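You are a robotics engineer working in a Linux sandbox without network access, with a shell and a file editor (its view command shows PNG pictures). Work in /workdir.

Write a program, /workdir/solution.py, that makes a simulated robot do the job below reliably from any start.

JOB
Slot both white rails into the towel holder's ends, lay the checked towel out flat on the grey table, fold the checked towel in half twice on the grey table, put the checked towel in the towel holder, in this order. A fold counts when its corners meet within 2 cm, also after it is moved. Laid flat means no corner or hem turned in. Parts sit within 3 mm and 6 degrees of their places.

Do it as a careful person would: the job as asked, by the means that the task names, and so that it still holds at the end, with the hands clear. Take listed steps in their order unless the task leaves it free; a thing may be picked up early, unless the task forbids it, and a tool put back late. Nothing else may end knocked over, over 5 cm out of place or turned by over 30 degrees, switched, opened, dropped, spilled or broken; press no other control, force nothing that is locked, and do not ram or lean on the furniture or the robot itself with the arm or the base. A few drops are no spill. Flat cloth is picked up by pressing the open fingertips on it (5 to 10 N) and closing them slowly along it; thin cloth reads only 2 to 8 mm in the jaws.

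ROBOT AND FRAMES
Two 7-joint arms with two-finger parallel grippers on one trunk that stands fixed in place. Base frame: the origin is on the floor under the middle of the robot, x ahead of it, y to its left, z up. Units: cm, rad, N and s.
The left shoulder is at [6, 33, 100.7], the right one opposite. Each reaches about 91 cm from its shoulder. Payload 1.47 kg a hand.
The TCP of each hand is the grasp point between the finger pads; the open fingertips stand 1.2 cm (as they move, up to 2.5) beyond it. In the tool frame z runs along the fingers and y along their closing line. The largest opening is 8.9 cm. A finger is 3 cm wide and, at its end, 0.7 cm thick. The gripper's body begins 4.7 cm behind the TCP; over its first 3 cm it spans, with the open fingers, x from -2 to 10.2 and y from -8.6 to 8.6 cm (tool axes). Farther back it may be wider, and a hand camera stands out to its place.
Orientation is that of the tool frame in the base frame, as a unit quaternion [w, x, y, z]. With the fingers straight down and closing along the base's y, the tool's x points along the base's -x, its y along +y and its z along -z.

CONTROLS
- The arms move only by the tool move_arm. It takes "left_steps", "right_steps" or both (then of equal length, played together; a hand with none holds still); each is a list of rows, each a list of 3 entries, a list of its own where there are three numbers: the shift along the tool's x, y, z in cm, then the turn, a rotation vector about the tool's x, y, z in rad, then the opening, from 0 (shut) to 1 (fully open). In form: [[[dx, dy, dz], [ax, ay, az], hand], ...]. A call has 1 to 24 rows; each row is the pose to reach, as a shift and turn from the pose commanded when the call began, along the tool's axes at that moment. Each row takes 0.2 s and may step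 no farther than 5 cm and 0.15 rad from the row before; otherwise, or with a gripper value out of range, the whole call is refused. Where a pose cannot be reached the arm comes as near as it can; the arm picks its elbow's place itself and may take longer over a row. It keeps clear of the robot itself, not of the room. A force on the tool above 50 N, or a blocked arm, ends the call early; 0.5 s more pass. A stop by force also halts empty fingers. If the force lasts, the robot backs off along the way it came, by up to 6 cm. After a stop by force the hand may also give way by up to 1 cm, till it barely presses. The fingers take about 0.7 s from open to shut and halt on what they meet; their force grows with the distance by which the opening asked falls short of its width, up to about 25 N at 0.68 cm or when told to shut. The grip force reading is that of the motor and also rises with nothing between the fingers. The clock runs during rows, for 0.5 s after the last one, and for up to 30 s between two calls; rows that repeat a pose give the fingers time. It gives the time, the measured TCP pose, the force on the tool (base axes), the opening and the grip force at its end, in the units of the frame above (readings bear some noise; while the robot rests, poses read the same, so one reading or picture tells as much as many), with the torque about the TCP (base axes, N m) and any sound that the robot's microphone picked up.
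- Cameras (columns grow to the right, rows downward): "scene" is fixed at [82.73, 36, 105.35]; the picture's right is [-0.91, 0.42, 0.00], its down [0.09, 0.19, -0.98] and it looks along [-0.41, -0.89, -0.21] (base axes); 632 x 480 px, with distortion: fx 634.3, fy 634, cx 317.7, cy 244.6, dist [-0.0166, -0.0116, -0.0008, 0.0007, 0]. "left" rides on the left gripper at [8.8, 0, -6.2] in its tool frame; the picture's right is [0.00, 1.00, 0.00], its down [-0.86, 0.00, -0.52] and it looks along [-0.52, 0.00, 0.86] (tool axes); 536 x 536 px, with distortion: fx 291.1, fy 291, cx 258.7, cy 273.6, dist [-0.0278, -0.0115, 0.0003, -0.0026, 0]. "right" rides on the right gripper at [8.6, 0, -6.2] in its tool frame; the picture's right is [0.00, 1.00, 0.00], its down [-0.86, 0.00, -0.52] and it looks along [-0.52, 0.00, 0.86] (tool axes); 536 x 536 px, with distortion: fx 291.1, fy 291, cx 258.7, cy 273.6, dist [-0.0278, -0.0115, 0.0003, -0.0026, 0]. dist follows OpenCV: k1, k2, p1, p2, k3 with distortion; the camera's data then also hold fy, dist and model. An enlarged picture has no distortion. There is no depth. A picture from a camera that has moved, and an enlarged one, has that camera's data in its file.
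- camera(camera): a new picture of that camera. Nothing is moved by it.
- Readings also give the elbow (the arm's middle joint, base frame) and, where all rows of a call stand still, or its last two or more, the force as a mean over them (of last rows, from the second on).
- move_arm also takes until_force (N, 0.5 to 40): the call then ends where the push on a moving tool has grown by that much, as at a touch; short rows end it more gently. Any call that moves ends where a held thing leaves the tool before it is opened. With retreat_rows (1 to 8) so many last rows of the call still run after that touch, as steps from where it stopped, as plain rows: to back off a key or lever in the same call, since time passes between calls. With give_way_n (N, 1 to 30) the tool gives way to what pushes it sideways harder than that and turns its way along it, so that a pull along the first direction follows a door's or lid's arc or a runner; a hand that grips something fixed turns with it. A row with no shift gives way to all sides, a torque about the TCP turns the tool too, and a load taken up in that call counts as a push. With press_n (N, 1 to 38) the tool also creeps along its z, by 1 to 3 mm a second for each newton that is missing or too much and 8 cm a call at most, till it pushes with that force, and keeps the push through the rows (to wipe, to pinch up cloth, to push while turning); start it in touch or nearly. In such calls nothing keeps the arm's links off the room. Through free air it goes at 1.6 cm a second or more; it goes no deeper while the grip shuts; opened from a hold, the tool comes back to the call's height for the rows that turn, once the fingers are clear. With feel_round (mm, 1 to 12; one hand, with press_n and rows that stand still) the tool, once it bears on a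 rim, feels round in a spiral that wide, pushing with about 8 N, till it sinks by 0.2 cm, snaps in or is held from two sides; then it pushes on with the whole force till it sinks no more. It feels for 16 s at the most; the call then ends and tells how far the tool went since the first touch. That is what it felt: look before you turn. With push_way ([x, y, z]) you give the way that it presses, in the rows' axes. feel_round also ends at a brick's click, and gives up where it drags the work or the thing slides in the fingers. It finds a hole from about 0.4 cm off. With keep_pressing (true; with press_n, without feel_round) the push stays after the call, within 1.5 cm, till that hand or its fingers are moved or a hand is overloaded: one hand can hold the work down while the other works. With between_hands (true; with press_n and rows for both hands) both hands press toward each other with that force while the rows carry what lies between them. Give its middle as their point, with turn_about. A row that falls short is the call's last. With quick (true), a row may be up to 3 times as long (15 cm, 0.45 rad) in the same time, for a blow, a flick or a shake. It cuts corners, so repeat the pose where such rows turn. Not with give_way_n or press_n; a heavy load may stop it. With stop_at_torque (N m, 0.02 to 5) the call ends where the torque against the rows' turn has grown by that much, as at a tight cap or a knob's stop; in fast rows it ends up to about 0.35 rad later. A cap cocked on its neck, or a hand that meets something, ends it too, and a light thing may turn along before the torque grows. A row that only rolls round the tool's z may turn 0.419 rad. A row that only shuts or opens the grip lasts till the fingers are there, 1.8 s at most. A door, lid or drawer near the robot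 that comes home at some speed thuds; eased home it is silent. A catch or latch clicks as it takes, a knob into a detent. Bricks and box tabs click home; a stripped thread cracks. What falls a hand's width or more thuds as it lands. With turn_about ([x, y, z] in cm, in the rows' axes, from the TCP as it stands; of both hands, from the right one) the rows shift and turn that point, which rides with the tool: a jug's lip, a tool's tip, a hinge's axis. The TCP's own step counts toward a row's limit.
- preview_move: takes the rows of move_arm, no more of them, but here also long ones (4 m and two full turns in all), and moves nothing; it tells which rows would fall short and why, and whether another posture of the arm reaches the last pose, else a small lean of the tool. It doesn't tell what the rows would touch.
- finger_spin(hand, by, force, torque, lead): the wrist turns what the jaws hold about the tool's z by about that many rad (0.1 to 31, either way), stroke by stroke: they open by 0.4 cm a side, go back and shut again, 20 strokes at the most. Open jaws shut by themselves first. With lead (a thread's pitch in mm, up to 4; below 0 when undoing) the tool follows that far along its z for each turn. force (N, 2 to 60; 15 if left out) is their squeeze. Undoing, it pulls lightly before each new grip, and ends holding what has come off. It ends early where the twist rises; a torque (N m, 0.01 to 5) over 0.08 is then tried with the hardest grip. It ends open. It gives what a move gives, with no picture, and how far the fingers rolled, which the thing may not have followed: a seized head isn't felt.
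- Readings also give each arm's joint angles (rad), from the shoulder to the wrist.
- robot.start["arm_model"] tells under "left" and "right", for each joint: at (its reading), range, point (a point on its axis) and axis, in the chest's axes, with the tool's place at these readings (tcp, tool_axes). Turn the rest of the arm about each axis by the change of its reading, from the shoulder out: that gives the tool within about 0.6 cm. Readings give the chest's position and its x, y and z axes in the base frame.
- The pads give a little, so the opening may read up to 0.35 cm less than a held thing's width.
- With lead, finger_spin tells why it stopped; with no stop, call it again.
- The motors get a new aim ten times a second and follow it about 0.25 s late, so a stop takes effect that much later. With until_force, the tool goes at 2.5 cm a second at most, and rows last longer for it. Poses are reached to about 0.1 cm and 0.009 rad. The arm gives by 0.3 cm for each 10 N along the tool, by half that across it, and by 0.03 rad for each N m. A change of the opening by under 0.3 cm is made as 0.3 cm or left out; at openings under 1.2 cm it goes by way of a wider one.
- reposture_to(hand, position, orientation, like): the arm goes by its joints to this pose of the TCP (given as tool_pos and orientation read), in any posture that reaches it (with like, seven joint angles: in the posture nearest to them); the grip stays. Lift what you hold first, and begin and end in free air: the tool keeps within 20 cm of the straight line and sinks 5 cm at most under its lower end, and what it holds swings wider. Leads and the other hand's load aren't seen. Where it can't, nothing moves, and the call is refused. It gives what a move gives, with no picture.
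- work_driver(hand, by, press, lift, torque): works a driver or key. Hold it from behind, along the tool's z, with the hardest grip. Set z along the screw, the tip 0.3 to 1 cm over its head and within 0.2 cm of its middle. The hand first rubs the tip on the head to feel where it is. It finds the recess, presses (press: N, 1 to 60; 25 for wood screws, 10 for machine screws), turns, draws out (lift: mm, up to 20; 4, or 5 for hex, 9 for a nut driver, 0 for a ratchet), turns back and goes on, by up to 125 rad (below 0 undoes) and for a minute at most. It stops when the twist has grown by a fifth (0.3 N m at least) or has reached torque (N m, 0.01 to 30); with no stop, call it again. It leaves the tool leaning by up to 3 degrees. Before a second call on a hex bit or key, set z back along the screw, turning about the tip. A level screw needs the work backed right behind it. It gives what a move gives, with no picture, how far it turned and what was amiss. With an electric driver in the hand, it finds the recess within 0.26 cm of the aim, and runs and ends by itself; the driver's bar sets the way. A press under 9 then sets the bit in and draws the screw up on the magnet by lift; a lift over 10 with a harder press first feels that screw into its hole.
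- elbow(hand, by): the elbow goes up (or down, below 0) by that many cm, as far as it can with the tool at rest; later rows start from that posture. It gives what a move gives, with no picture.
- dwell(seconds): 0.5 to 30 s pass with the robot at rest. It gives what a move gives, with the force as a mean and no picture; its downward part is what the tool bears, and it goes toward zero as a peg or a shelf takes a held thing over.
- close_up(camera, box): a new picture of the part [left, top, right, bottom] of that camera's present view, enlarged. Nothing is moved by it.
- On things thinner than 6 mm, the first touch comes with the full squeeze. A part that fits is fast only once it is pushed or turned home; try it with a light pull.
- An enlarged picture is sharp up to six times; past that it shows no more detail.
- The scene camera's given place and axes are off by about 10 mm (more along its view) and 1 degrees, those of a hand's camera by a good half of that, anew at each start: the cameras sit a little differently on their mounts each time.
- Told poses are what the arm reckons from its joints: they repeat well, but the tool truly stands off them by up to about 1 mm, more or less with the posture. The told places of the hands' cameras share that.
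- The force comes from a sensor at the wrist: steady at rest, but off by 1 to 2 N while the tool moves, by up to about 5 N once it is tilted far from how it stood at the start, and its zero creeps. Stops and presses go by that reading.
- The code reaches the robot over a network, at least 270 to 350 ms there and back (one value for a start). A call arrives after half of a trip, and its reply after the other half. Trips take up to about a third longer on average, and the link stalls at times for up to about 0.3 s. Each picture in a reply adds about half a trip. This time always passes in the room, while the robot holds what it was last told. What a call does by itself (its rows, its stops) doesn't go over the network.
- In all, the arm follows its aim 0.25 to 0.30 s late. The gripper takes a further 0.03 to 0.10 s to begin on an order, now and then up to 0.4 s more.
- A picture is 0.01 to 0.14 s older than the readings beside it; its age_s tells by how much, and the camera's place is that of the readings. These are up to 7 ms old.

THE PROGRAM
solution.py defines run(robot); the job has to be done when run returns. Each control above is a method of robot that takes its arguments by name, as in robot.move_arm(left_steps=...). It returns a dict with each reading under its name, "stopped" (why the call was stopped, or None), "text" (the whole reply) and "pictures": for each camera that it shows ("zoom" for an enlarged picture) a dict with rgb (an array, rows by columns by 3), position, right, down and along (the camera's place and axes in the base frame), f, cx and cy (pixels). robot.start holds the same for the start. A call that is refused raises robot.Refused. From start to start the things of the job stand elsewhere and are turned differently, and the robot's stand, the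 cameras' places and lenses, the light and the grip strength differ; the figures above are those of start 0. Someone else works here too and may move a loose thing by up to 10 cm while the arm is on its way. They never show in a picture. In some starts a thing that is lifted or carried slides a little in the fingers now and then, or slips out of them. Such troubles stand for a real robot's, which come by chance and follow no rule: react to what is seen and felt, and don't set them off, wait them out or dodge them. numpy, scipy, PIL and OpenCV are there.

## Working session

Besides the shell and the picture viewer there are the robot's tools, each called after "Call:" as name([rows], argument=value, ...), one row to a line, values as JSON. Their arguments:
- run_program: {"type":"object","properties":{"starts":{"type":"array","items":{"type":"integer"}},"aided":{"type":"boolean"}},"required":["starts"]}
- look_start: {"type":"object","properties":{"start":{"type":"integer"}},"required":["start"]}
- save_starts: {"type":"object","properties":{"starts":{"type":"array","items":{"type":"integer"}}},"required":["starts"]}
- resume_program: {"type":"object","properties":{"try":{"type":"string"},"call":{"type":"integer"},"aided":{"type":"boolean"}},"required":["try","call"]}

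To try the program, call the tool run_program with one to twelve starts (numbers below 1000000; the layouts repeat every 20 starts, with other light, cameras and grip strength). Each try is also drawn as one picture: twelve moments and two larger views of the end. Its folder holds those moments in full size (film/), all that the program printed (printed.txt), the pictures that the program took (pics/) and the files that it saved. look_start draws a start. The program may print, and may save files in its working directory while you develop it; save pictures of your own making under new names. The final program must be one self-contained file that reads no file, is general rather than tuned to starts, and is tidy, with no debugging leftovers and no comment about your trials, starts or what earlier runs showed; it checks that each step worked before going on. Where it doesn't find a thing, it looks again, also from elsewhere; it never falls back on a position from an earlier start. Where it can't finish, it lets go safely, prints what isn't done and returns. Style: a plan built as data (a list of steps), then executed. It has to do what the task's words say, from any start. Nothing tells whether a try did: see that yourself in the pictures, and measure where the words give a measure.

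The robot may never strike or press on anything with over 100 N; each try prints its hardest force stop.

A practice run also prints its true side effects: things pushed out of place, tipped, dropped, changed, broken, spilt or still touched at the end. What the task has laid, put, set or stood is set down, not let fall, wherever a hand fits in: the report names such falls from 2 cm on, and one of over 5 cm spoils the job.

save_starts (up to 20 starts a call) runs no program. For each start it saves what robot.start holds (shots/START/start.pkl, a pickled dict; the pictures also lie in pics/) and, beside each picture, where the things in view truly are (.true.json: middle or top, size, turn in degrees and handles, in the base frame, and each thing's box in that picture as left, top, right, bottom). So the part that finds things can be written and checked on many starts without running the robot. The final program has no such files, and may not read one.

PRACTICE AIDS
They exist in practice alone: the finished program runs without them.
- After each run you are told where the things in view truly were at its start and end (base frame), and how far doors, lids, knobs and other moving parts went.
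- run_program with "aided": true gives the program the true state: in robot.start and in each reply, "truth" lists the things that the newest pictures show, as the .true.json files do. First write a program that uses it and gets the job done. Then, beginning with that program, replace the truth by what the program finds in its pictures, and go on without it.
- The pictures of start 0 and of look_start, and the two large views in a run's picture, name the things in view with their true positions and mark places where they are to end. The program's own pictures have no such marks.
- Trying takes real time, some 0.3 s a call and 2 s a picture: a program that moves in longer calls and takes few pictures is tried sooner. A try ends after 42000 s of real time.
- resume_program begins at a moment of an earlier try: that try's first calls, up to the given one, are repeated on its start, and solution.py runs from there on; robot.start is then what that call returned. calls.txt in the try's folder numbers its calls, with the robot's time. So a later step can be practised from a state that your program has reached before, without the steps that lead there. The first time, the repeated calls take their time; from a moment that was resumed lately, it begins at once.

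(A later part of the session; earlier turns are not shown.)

View /workdir/tmp/m.png

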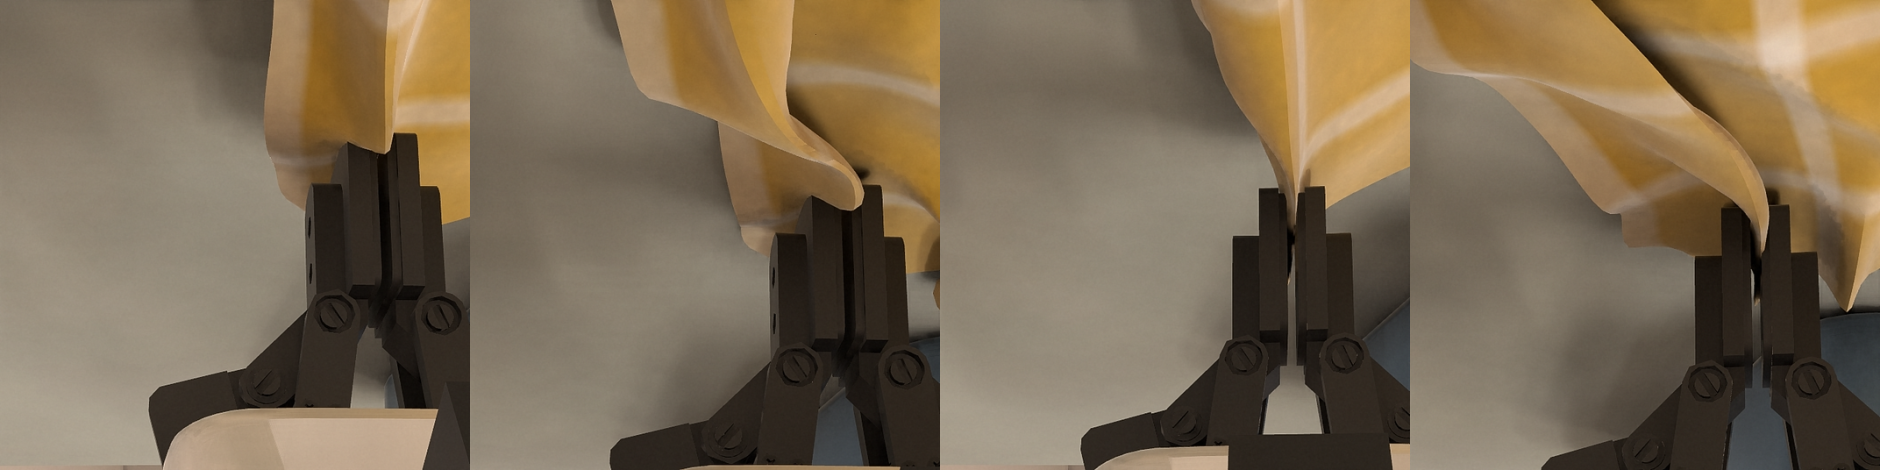

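```bash
cd /workdir; ls; wc -l src/*
```

```text
dev
pics
runs
shots
solution.py
src
start0
tmp
    76 src/00_head.py
   249 src/10_arms.py
   146 src/20_view.py
   288 src/30_holder.py
   302 src/40_rails.py
   257 src/50_cloth.py
   441 src/60_towel.py
   170 src/70_folds.py
   162 src/80_stow.py
    92 src/90_plan.py
  2183 total
```

```bash
cd /workdir; cat src/60_towel.py
```

```text
# ---------------------------------------------------------------- spreading the towel

SIDE = {"left": 1, "right": -1}
PRESS = 7.0
PINCH_GAP, PINCH_DEPTH, PINCH_INSET = 4.3, 4.1, 1.7
CORNER_DEPTH = {"left": 3.3, "right": PINCH_DEPTH}
HOVER_Z = TABLE_Z + 9
CORNER_DROP, HEM_DROP = 52.0, 47.0
CLOSEST_LOW, CLOSEST_HIGH, UPRIGHT_REACH = 22.0, 13.0, 70.5
EASY_TWIST, SWING_ROWS, DRAG_HALF = 1.7, 6, 14.0
ONE_LAYER, ONE_FOLD, MANY_LAYERS = 0.09, 0.17, 0.65
CAMERAS_INWARD = {"left": PI / 2, "right": 3 * PI / 2}
Needs = collections.namedtuple("Needs", "turns zones spans")
LANE = Needs((-0.05, 0.55), (("anything", 5, (24, 24, 17, 17)), ("low things", 6, (24, 24, 17, 17)), ("tall things", 2, (9, 28, 19, 19))),
             ((SHOULDER["left"], (22, 12), 46, 74), (SHOULDER["right"], (22, -12), 46, 74)))


class TowelHands:
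    """The ways in which the hands take cloth up and let it go. turns holds each hand's yaw against the way ahead."""

    def __init__(self, arms):
        self.arms = arms
        self.turns = dict.fromkeys(HANDS, PI)

    def pair(self, spot, half, height, lean=0.0, gap=0.0):
        """Both hands side by side across a spot, their fingertips so high over the table.

        They lean ahead alike: by the given angle, or as far as the reach of either needs.
        """
        points, way = {hand: at_height(spot.at(0, SIDE[hand] * half), TABLE_Z + height) for hand in HANDS}, heading(spot.angle)
        needed = max(lean_to_reach(hand, points[hand] + [0, 0, 2.5], way=way) @ way for hand in HANDS)
        return {hand: fingertips_at(hand, points[hand], spot.angle + self.turns[hand], gap, max(lean, min(needed, 0.8)) * way)
                for hand in HANDS}

    def work_jaws(self, hands, gaps, **options):
        """Takes the jaws through these openings; opening jaws keep their tips at one height."""
        start = {hand: (self.arms.pos(hand), self.arms.axes(hand)) for hand in hands}
        self.arms.play([{hand: (pos + axes[:, 2] * max(tip_length(gaps[0]) - tip_length(gap), 0), axes, gap)
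                         for hand, (pos, axes) in start.items()} for gap in gaps], **options)

    def descend(self, leg, ground=TABLE_Z):
        """Lowers the hands to the cloth; they stop where they meet something."""
        if not self.arms.go(leg, step=1.2, until_force=8) and max(self.arms.fingertips(hand)[2] for hand in leg) > ground + 3:
            self.raise_hands(leg)
            raise Missed("the fingers met something on their way to the towel")

    def pinch(self, places, gap, least=ONE_FOLD, most=math.inf, ground=TABLE_Z):
        """Presses the open fingertips on the cloth and closes them along it. places maps hands to a point and a yaw."""
        def over(z):
            return {hand: fingertips_at(hand, at_height(point, z), yaw, gap) for hand, (point, yaw) in places.items()}

        arms = self.arms
        arms.go(over(HOVER_Z), rest=1)
        self.descend(over(TABLE_Z + 0.4), ground)
        self.work_jaws(places, [gap, *np.linspace(gap, 1.4, 6), 0.0], press_n=PRESS)
        log("pinch", [(hand, arms.fingertips(hand), arms.width(hand), arms.force(hand)[2], arms.here(hand).lean) for hand in places])
        if any(excess(arms.width(hand), least, most) for hand in places):
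            self.unpinch(places, gap, HOVER_Z)
            raise Missed("a pinch caught too little cloth or too much")
        arms.holding |= set(places)

    def unpinch(self, hands, gap, z=HOVER_Z + 6):
        """Opens the jaws while they press, which draws the pinched ridge flat again, and lifts the hands."""
        self.arms.holding -= set(hands)
        self.work_jaws(hands, [0.0] * 3 + [*np.linspace(1.4, gap, 7), gap], press_n=PRESS)
        self.raise_hands(hands, z)

    def move(self, *legs, **options):
        """Moves with cloth in the jaws, and makes sure that it is still there."""
        whole_way = self.arms.go(*legs, **options)
        log("  moved", self.arms.readings["t"], [(hand, self.arms.fingertips(hand), self.arms.width(hand)) for hand in sorted(self.arms.holding)])
        if any(self.arms.width(hand) < 0.07 for hand in self.arms.holding):
            raise Slipped("the towel has left the jaws")
        return whole_way

    def release(self, hands):
        self.arms.holding -= set(hands)
        self.arms.go({hand: self.arms.shifted(hand, 0, PINCH_GAP) for hand in hands})
        self.raise_hands(hands)

    def raise_hands(self, hands, z=HOVER_Z + 6):
        arms = self.arms
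        arms.go({hand: arms.shifted(hand, np.array([0, 0, max(0.0, z - arms.fingertips(hand)[2])])) for hand in hands})

    def swing(self, stroke):
        """Swings the hanging towel by this stroke and back at its own pace, so that corners caught in its folds fall out."""
        start = {hand: (self.arms.pos(hand), self.arms.axes(hand)) for hand in self.arms.holding}
        self.arms.play([{hand: (pos + at_height(stroke * (1 - math.cos(phase)) / 2, 0), axes, 0.0) for hand, (pos, axes) in start.items()}
                        for phase in np.arange(1, 3 * SWING_ROWS + 1) * 2 * PI / SWING_ROWS], quick=True)
        self.arms.call("dwell", seconds=1.0)


class Spreader(TowelHands):
    """Finds the towel, opens it out and lays it flat."""

    def __init__(self, arms, eye):
        super().__init__(arms)
        self.eye = eye
        self.holder = self.table = self.lane = self.where = self.cloth = self.half = None
        self.strung_out = False

    def survey(self, holder):
        """Finds the towel and the free part of the table, and chooses the lane in which it is to lie."""
        middle = np.array([52.0, holder.centre[1] + 40])
        views = [self.eye.look(middle + [0, aside], 55) for aside in (-10, 14)]
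        self.holder, self.table = holder, Table(views, middle, holder)
        self.lane = next(self.table.spots(*LANE))
        self.where = self.lane.centre

    def follow(self, holder):
        """Surveys the table afresh if the holder has been moved."""
        if np.linalg.norm(holder.to_world(BOX_CORNERS * HOLDER_SIZE)[:, None] - self.holder.to_world(BOX_CORNERS * HOLDER_SIZE), axis=2).min(1).max() > 1.5:
            self.survey(holder)

    def observe(self, distance=46, z=CLOTH_Z):
        """The whole towel as seen from above; it is looked for all round where it was last."""
        self.arms.park(["left"])
        others = [self.lane.centre, self.holder.centre[:2], self.lane.at(-10, 25), self.lane.at(20), self.lane.at(-20)]
        for _ in range(8):
            try:
                view = self.eye.look(self.where, distance)
                cloth = Cloth(view, self.where, self.table.edge, z)
                dump("cloth", (view, self.where))
            except Trouble:
                if not others:
                    raise
                self.where, distance = others.pop(0), 55
                continue
            self.where = cloth.centre
            if not len(cloth.cut_at):
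                self.cloth = cloth
                log("cloth", cloth.centre, cloth.area, [round(c.flaw, 1) for c in cloth.corners()[:4]])
                return cloth
            self.where, distance = 0.8 * cloth.centre + 0.2 * cloth.cut_at.mean(0), min(distance + 5, 58)
        raise Trouble("the towel could not be brought into view")

    def glance(self, point, height):
        """The towel near a point, seen from the right while the left hand holds it."""
        self.arms.go({"right": fingertips_at("right", at_height(point + [0, -2], TABLE_Z + height), PI / 2, FULL_GAP)}, rest=1)
        view = self.eye.snap()
        dump("cloth", (view, point))
        truth()
        return Cloth(view, point, self.table.edge)

    def corner_grips(self, hand, corner, extra):
        """The ways to pinch a corner, each a cost, a point, a yaw and the turn that then points the cloth at the other hand.

        The jaws close along an edge, as the weave runs.
        """
        lane, lead, other = self.lane, corner.inward, self.arms.here(HANDS[hand == "left"])
        if hand == "right":
            lead = max([lead, *corner.edges], key=lambda way: way @ (self.arms.fingertips("left")[:2] - corner.tip))
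        for (along, across), half_turns in itertools.product((corner.edges, corner.edges[::-1]), (0, 1)):
            point = corner.tip + (CORNER_DEPTH[hand] + extra / 2) * along + (PINCH_INSET + extra) * across
            yaw = nearest_turn(angle_of(along) - PI / 2 + half_turns * PI, easy_yaw(hand, point), 2 * PI)
            aim = fingertips_at(hand, at_height(point, TABLE_Z), yaw, PINCH_GAP)
            tight = 1 - self.table.room(Spot(point, yaw).border(10.5, 4, 7.5, 7.5), "tall things").min()
            far = stretch(hand, aim.pos, orientation(yaw, aim.lean)) - WRIST_RANGE
            crowded = 12 - math.dist(point - LENS[0] * heading(yaw), other.pos[:2] - LENS[0] * heading(other.yaw))
            easy = easy_yaw(hand, lane.at(-8, SIDE[hand] * 14))
            wanted = nearest_turn(yaw + lane.angle - SIDE[hand] * PI / 2 - angle_of(lead), easy if hand == "left" else yaw, 2 * PI)
            held = np.clip(wanted, easy - EASY_TWIST, easy + EASY_TWIST)
            yield (0.15 * (yaw - easy_yaw(hand, point))**2 + 12 * abs(aim.lean @ along) +
                   1.5 * aim.lean @ aim.lean + max(tight, 0) + max(far, 0) + max(crowded, 0) / 3 + max(2 - self.table.room(point), 0) +
                   abs(wanted - held) + 0.3 * abs(along @ lead)), point, yaw, held - lane.angle

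    def pinch_corner(self, hand, find_corners, complaint):
        """Pinches the handiest corner that is found. After a miss it looks again, tries another way and asks less of the grip."""
        tried = []
        for extra, least, most in ((0.0, ONE_FOLD, MANY_LAYERS), (0.0, ONE_LAYER, MANY_LAYERS), (1.2, ONE_LAYER, math.inf)):
            ways = [(2 * corner.flaw + cost + sum(4 * math.cos(yaw - old_yaw)**2 + 1 for old, old_yaw in tried if math.dist(old, point) < 7),
                     point, yaw, turn)
                    for corner in find_corners() for cost, point, yaw, turn in self.corner_grips(hand, corner, extra)]
            if not ways:
                raise Trouble(complaint)
            cost, point, yaw, self.turns[hand] = min(ways, key=lambda way: way[0])
            log("grip", hand, cost, point, yaw, self.turns[hand])
            with contextlib.suppress(Missed, OutOfReach):
                return self.pinch({hand: (point, yaw)}, PINCH_GAP, least, most)
            self.raise_hands([hand])
            tried.append((point, yaw))
        raise Trouble("the towel's corner cannot be pinched")

    def tips(self, hand, point, height):
        return {hand: fingertips_at(hand, at_height(point, TABLE_Z + height), self.lane.angle + self.turns[hand], 0.0)}

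    def abreast(self, ahead, half, height):
        return self.pair(self.lane.moved(ahead), half, height)

    def distances(self, spot, half):
        """How far the hands would be from their shoulders, on either side of a spot."""
        return [np.linalg.norm(spot.at(0, SIDE[hand] * half) - SHOULDER[hand][:2]) for hand in HANDS]

    def nearest(self, ahead, half, least):
        """The place along the lane, no nearer than ahead, that keeps both hands so far from their shoulders."""
        while min(self.distances(self.lane.moved(ahead), half)) < least:
            ahead += 1
        return ahead

    def fetch(self, cloth):
        """Brings a towel that has fallen in or by the holder back to the lane."""
        arms = self.arms
        points, depth = cloth.chart.points[cloth.mask], ndimage.distance_transform_edt(cloth.mask)[cloth.mask]
        to_rim = abs((abs(self.holder.to_local(at_height(points, TABLE_Z))[:, :2]) - HOLDER_SIZE[:2] / 2).max(1))
        point = points[np.argmax(np.minimum(depth * cloth.chart.cell, 4) + np.minimum(to_rim, 8))]
        self.pinch({"right": (point, closing_yaw("right", point, heading(self.holder.angle)))}, 6.0, ground=RIM_Z)
        self.turns["right"] = PI
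        self.move({"right": arms.shifted("right", np.array([0, 0, 45]))}, self.tips("right", self.lane.at(-5, -5), 48), step=3)
        self.put_down()

    def heap_corners(self):
        """The corners of the towel as it lies. If it has been strung out, the end that hung lowest is a true one."""
        cloth = self.observe()
        if (abs(self.holder.to_local(at_height(cloth.centre, TABLE_Z))[:2]) < HOLDER_SIZE[:2] / 2 + 6).all():
            self.fetch(cloth)
            cloth = self.observe()
        self.arms.park(["right"])
        corners, tail = cloth.corners(), cloth.tip_toward(-heading(self.lane.angle))
        return corners + [replace(tail, flaw=min(tail.flaw, 0.4) if self.strung_out else 9.0)]

    def take_corner(self):
        self.pinch_corner("left", self.heap_corners, "no corner of the towel is in sight")
        self.strung_out = False

    def swing_by_corner(self, hand):
        middle = self.lane.at(-6)
        stroke = 24 * SIDE[hand] * left_of(outward(hand, middle))
        self.move({hand: self.arms.shifted(hand, np.array([0, 0, 12]))}, self.tips(hand, middle - stroke / 2, CORNER_DROP + 5), step=3, rest=1)
        self.swing(stroke)

    def take_diagonal(self):
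        """Hangs the towel from the left hand, brushes its lowest corner along the table and takes that with the right."""
        line = Spot(self.lane.at(-9, -3), self.lane.angle + 1.1).moved(26)
        self.swing_by_corner("left")
        self.move(self.tips("left", line.at(-39), CORNER_DROP + 4), step=2.5, rest=3)
        self.move(self.tips("left", line.at(-37), CORNER_DROP), self.tips("left", line.at(-21), CORNER_DROP - 6),
                  self.tips("left", line.centre, 28), step=2.5)

        def tail():
            corner = self.glance(line.at(-28), 22).tip_toward(-heading(line.angle))
            log("tail", corner.tip, corner.flaw, np.linalg.norm(corner.tip - line.centre))
            return [corner] if math.dist(corner.tip, line.centre) > 22 else []

        self.pinch_corner("right", tail, "the towel does not hang from a corner")

    def tauten(self, spot):
        """Draws the hands apart till the cloth between them pulls; gives half of a span that is just short of that."""
        self.move({"right": self.arms.shifted("right", np.array([0, 0, 8]))}, self.pair(spot, 11.3, 32), step=3)
        self.move(self.pair(spot, 26, 32), step=0.5, until_force=4)
        span = np.linalg.norm(self.arms.fingertips("left") - self.arms.fingertips("right"))
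        log("taut", span, self.arms.force("left"), self.arms.force("right"))
        return span / 2 - 0.5

    def lay_flaps(self, spot):
        """Lays the two corners that hang between the hands on the table, and frees the right hand."""
        line = spot.moved(0, self.half - 24.5)
        self.move(self.pair(line.moved(9), self.half, 30), step=2, rest=3)
        self.move(*[self.pair(line.moved(ahead), self.half, height) for ahead, height in ((7, 27), (-3, 22), (-14, 11))], step=2.5)
        with contextlib.suppress(OutOfReach):
            self.move({**self.tips("left", spot.at(-13, 24), 11), **self.tips("right", spot.at(-15, -11), 2)}, step=2.5)
        self.release(["right"])

    def take_hem(self):
        """Stretches the diagonal, and then trades the right hand's corner for the one next to the left hand's."""
        spot = self.lane.moved(self.nearest(-21, 11, CLOSEST_LOW) + 15)

        def next_corner():
            corners = self.glance(spot.at(4, 3), 30).corners()
            log("flaps", [(np.round(spot.locate(c.tip), 1), c.flaw) for c in corners[:5]])
            return [corner for corner in corners if corner.flaw < 2.3 and np.linalg.norm(corner.tip - spot.at(2, 9)) < 9]

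        self.half = self.tauten(spot)
        if self.half > TOWEL_WIDTH / 2:
            self.lay_flaps(spot)
            self.pinch_corner("right", next_corner, "no corner lies next to the held one")
            self.half = self.tauten(spot)
        if excess(self.half, TOWEL_WIDTH / 2 - 6.5, TOWEL_WIDTH / 2):
            raise Trouble("the corners in hand do not end one hem")

    def hang(self):
        """Lifts the towel clear by both hands and swings it out."""
        self.move(self.abreast(self.nearest(-24, self.half, CLOSEST_LOW) + 14, self.half, HEM_DROP + 1), step=3, rest=1)
        self.swing(-14 * heading(self.lane.angle))

    def lay_back(self):
        """Lays the towel down toward the robot, so that its free hem lies open; the rest piles up at the lane's near end."""
        half, lane = self.half, self.lane
        self.hang()
        start = self.farthest(half, 73)
        run = min(start - 17 - self.nearest(-26, half, CLOSEST_LOW), 36)
        path = [(start - 3, 43.5), (start - 17, 38), (start - 17 - run, 38 - run), (start - 17 - run + min(36 - run, 6), 2)]
        self.move(self.abreast(start, half, HEM_DROP - 1), step=2.5, rest=3)
        self.move(*[self.abreast(ahead, half, height) for ahead, height in path], step=2.5)
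        self.release(HANDS)
        self.where = lane.at(start - 15 - run / 2)

    def drag(self, spot, half, distance):
        """Presses the closed fingertips on the cloth beside a spot, and draws it so far ahead."""
        def over(ahead, height, wider=0):
            return self.pair(spot.moved(ahead), half + wider, height)

        self.turns = dict(CAMERAS_INWARD)
        self.arms.go(over(-5, 20, 3), over(0, 7), rest=1)
        self.descend(over(0, 0.4))
        self.arms.step_through([over(ahead, 0.1) for ahead in [0, 0, *np.linspace(0, distance, min(8 + round(abs(distance)), 22))]], press_n=PRESS)
        log("dragged", [(hand, self.arms.fingertips(hand), self.arms.force(hand), self.arms.here(hand).lean) for hand in HANDS])
        self.raise_hands(HANDS)
        self.where = self.where + distance * heading(spot.angle)

    def farthest(self, half, reach):
        """The last place along the lane that keeps both hands within this reach of their shoulders."""
        return max(ahead for ahead in range(-20, 27) if max(self.distances(self.lane.moved(ahead), half)) < reach)

    def lay_away(self, aside):
        """Lays the towel down away from the robot, and undoes the pinches by opening the jaws while they press.

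        aside is how far the middle between the hands lies to the left of the towel's.
        """
        def at(ahead, height, lean=0.0):
            return self.pair(self.lane.moved(ahead, aside), self.half, height, lean)

        start = self.nearest(-33, self.half, CLOSEST_HIGH)
        end = min(self.farthest(self.half, UPRIGHT_REACH - 2), max(start + 47, 15))
        self.move(at(start, 45), step=2, rest=3)
        self.move(at(start + 2, 42), at(start + 14, 36.5), at(end - 1, 3.2, 0.6), step=2.5)
        self.move(at(end - 1.6, 0.6, 0.6), at(end, 0.5, 0.45), at(end, 0.4), step=0.8)
        truth('scene')
        self.unpinch(HANDS, PINCH_GAP + 0.5)
        self.where = self.lane.at(end - 19)

    def inset(self, cloth, hem, hand):
        """How far from the towel's side a hand pinches the hem: farther in if that corner is turned in or lies by something."""
        corner = hem.moved(0, SIDE[hand] * TOWEL_WIDTH / 2)
        for inset in PINCH_INSET + np.array([0, 2.7, 4.7])[int(cloth.gap_to(corner.centre) > 1.2):]:
            if self.table.room(corner.moved(-PINCH_DEPTH, -SIDE[hand] * inset).border(4, 4, 1.5, 1.5), "low things").min() > 0.9:
                break
        return inset

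    def relay(self, cloth):
        """Takes the towel by its far hem and lays it out. A hem beyond the upright hands' reach is only drawn nearer."""
        hem = cloth.hem_toward(heading(self.lane.angle))
        if hem is None:
            raise Trouble("the towel's far hem does not lie open")
        insets = {hand: self.inset(cloth, hem, hand) for hand in HANDS}
        aside = (insets["right"] - insets["left"]) / 2
        spot = hem.moved(-PINCH_DEPTH, aside)
        self.half, self.turns = (TOWEL_WIDTH - sum(insets.values())) / 2, dict(CAMERAS_INWARD)
        beyond = max(self.distances(spot, self.half)) - UPRIGHT_REACH
        log("relay", hem.centre, hem.angle, insets, beyond)
        if beyond > 0:
            self.drag(hem.moved(-15), DRAG_HALF - 1.5, -1.1 * beyond - 3)
            raise Missed("the hem was out of reach")
        self.arms.go(self.pair(spot.moved(-5), self.half + 2, 20, gap=PINCH_GAP))
        self.pinch({hand: (spot.at(0, SIDE[hand] * self.half), spot.angle + self.turns[hand]) for hand in HANDS}, PINCH_GAP)
        self.half -= 0.2
        self.move(self.pair(spot.moved(-5), self.half, 12), step=3)
        self.hang()
        self.lay_away(aside)

    def far_hem(self, cloth):
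        """The middle of the laid towel's far hem, facing outward, and how far a part of that hem lags behind."""
        right, left = sorted(sorted(cloth.quadrangle()[0], key=lambda corner: self.lane.locate(corner)[0])[2:],
                             key=lambda corner: self.lane.locate(corner)[1])
        hem = Spot((left + right) / 2, angle_of(left - right) - PI / 2)
        right, *between, left = (cloth.outline[np.argsort(np.linalg.norm(cloth.outline - hem.at(0, aside), axis=1))[:20]].mean(0)
                                 for aside in np.linspace(-DRAG_HALF, DRAG_HALF, 9))
        hem = Spot((left + right) / 2, angle_of(left - right) - PI / 2)
        if math.cos(hem.angle - self.lane.angle) < 0.9:
            raise Missed("the towel lies askew")
        log("far hem", hem.centre, hem.angle, np.linalg.norm(left - right), [hem.locate(point)[0] for point in between])
        return hem, -min(hem.locate(point)[0] for point in between)

    def smooth(self, cloth):
        """Draws the towel straight, and to the middle of the lane, by the very edge of its far hem."""
        hem = self.far_hem(cloth)[0]
        slack = TOWEL_LENGTH - side_lengths(cloth.quadrangle()[0])[::2].min()
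        short = TOWEL_LENGTH / 2 - self.lane.locate(hem.centre)[0]
        log("smooth", slack, short)
        self.drag(hem.moved(-0.8), DRAG_HALF, np.clip(max(short, slack + 2), 3, 16))

    def uncurl(self, cloth):
        """If a part of the far hem stands up, draws the towel back, so that it falls over outward."""
        hem, lag = self.far_hem(cloth)
        if lag > 0.55:
            self.drag(hem.moved(-15), DRAG_HALF - 1.5, -4.5)
        else:
            self.smooth(cloth)

    def unroll(self, cloth):
        """Draws the towel back by a long way, so that a far hem that is tucked under comes out."""
        self.drag(self.far_hem(cloth)[0].moved(-15), DRAG_HALF - 1.5, -13)

    @staticmethod
    def is_flat(cloth):
        corners, stray = cloth.quadrangle()
        log("flat?", side_lengths(corners), stray, [cloth.gap_to(corner) for corner in corners], corners.ravel())
        return (stray < 0.75 and max(cloth.gap_to(corner) for corner in corners) < 1.1 and
                (abs(side_lengths(corners) - [TOWEL_LENGTH + 0.15, TOWEL_WIDTH] * 2) < [0.65, 0.9] * 2).all())

    def lay_flat(self):
        """Lays the towel down and smooths it, again and again, till it is seen to be flat."""
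        remedies = []
        for _ in range(16):
            cloth = self.observe()
            truth()
            if self.is_flat(cloth):
                return
            remedies = remedies or [self.relay, self.uncurl, self.smooth, self.unroll, self.smooth]
            try:
                remedies.pop(0)(cloth)
            except (Missed, Slipped) as trouble:
                log("remedy failed", repr(trouble))
                remedies.clear()
                self.put_down()
        raise Trouble("the towel does not come to lie flat")

    def string_out(self, hand):
        """Lays the towel that hangs from this hand along the lane, so that its lowest end lies open."""
        start = self.nearest(-27, 0, CLOSEST_LOW)
        end = max(ahead for ahead in range(-20, 21) if np.linalg.norm(self.lane.at(ahead) - SHOULDER[hand][:2]) < 82)
        self.swing_by_corner(hand)
        self.move(self.tips(hand, self.lane.at(start), CORNER_DROP + 4), step=2.5, rest=3)
        self.move(*[self.tips(hand, self.lane.at(ahead), height)
                    for ahead, height in ((start + 2, CORNER_DROP), (start + 18, CORNER_DROP - 7), (end, 2.5))], step=2.5)
        self.strung_out = True

    def put_down(self):
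        """Frees the hands. If one still holds the towel, it first strings it out in the lane."""
        arms = self.arms
        keepers = [hand for hand in HANDS if hand in arms.holding and arms.width(hand) > 0.07][:1]
        arms.holding = set(keepers)
        others = [hand for hand in HANDS if hand not in keepers]
        self.release(others)
        arms.park(others)
        self.where, self.turns = self.lane.centre, dict.fromkeys(HANDS, PI)
        for hand in keepers:
            with contextlib.suppress(Slipped, OutOfReach):
                self.string_out(hand)
            self.release([hand])
        arms.park(keepers)
```

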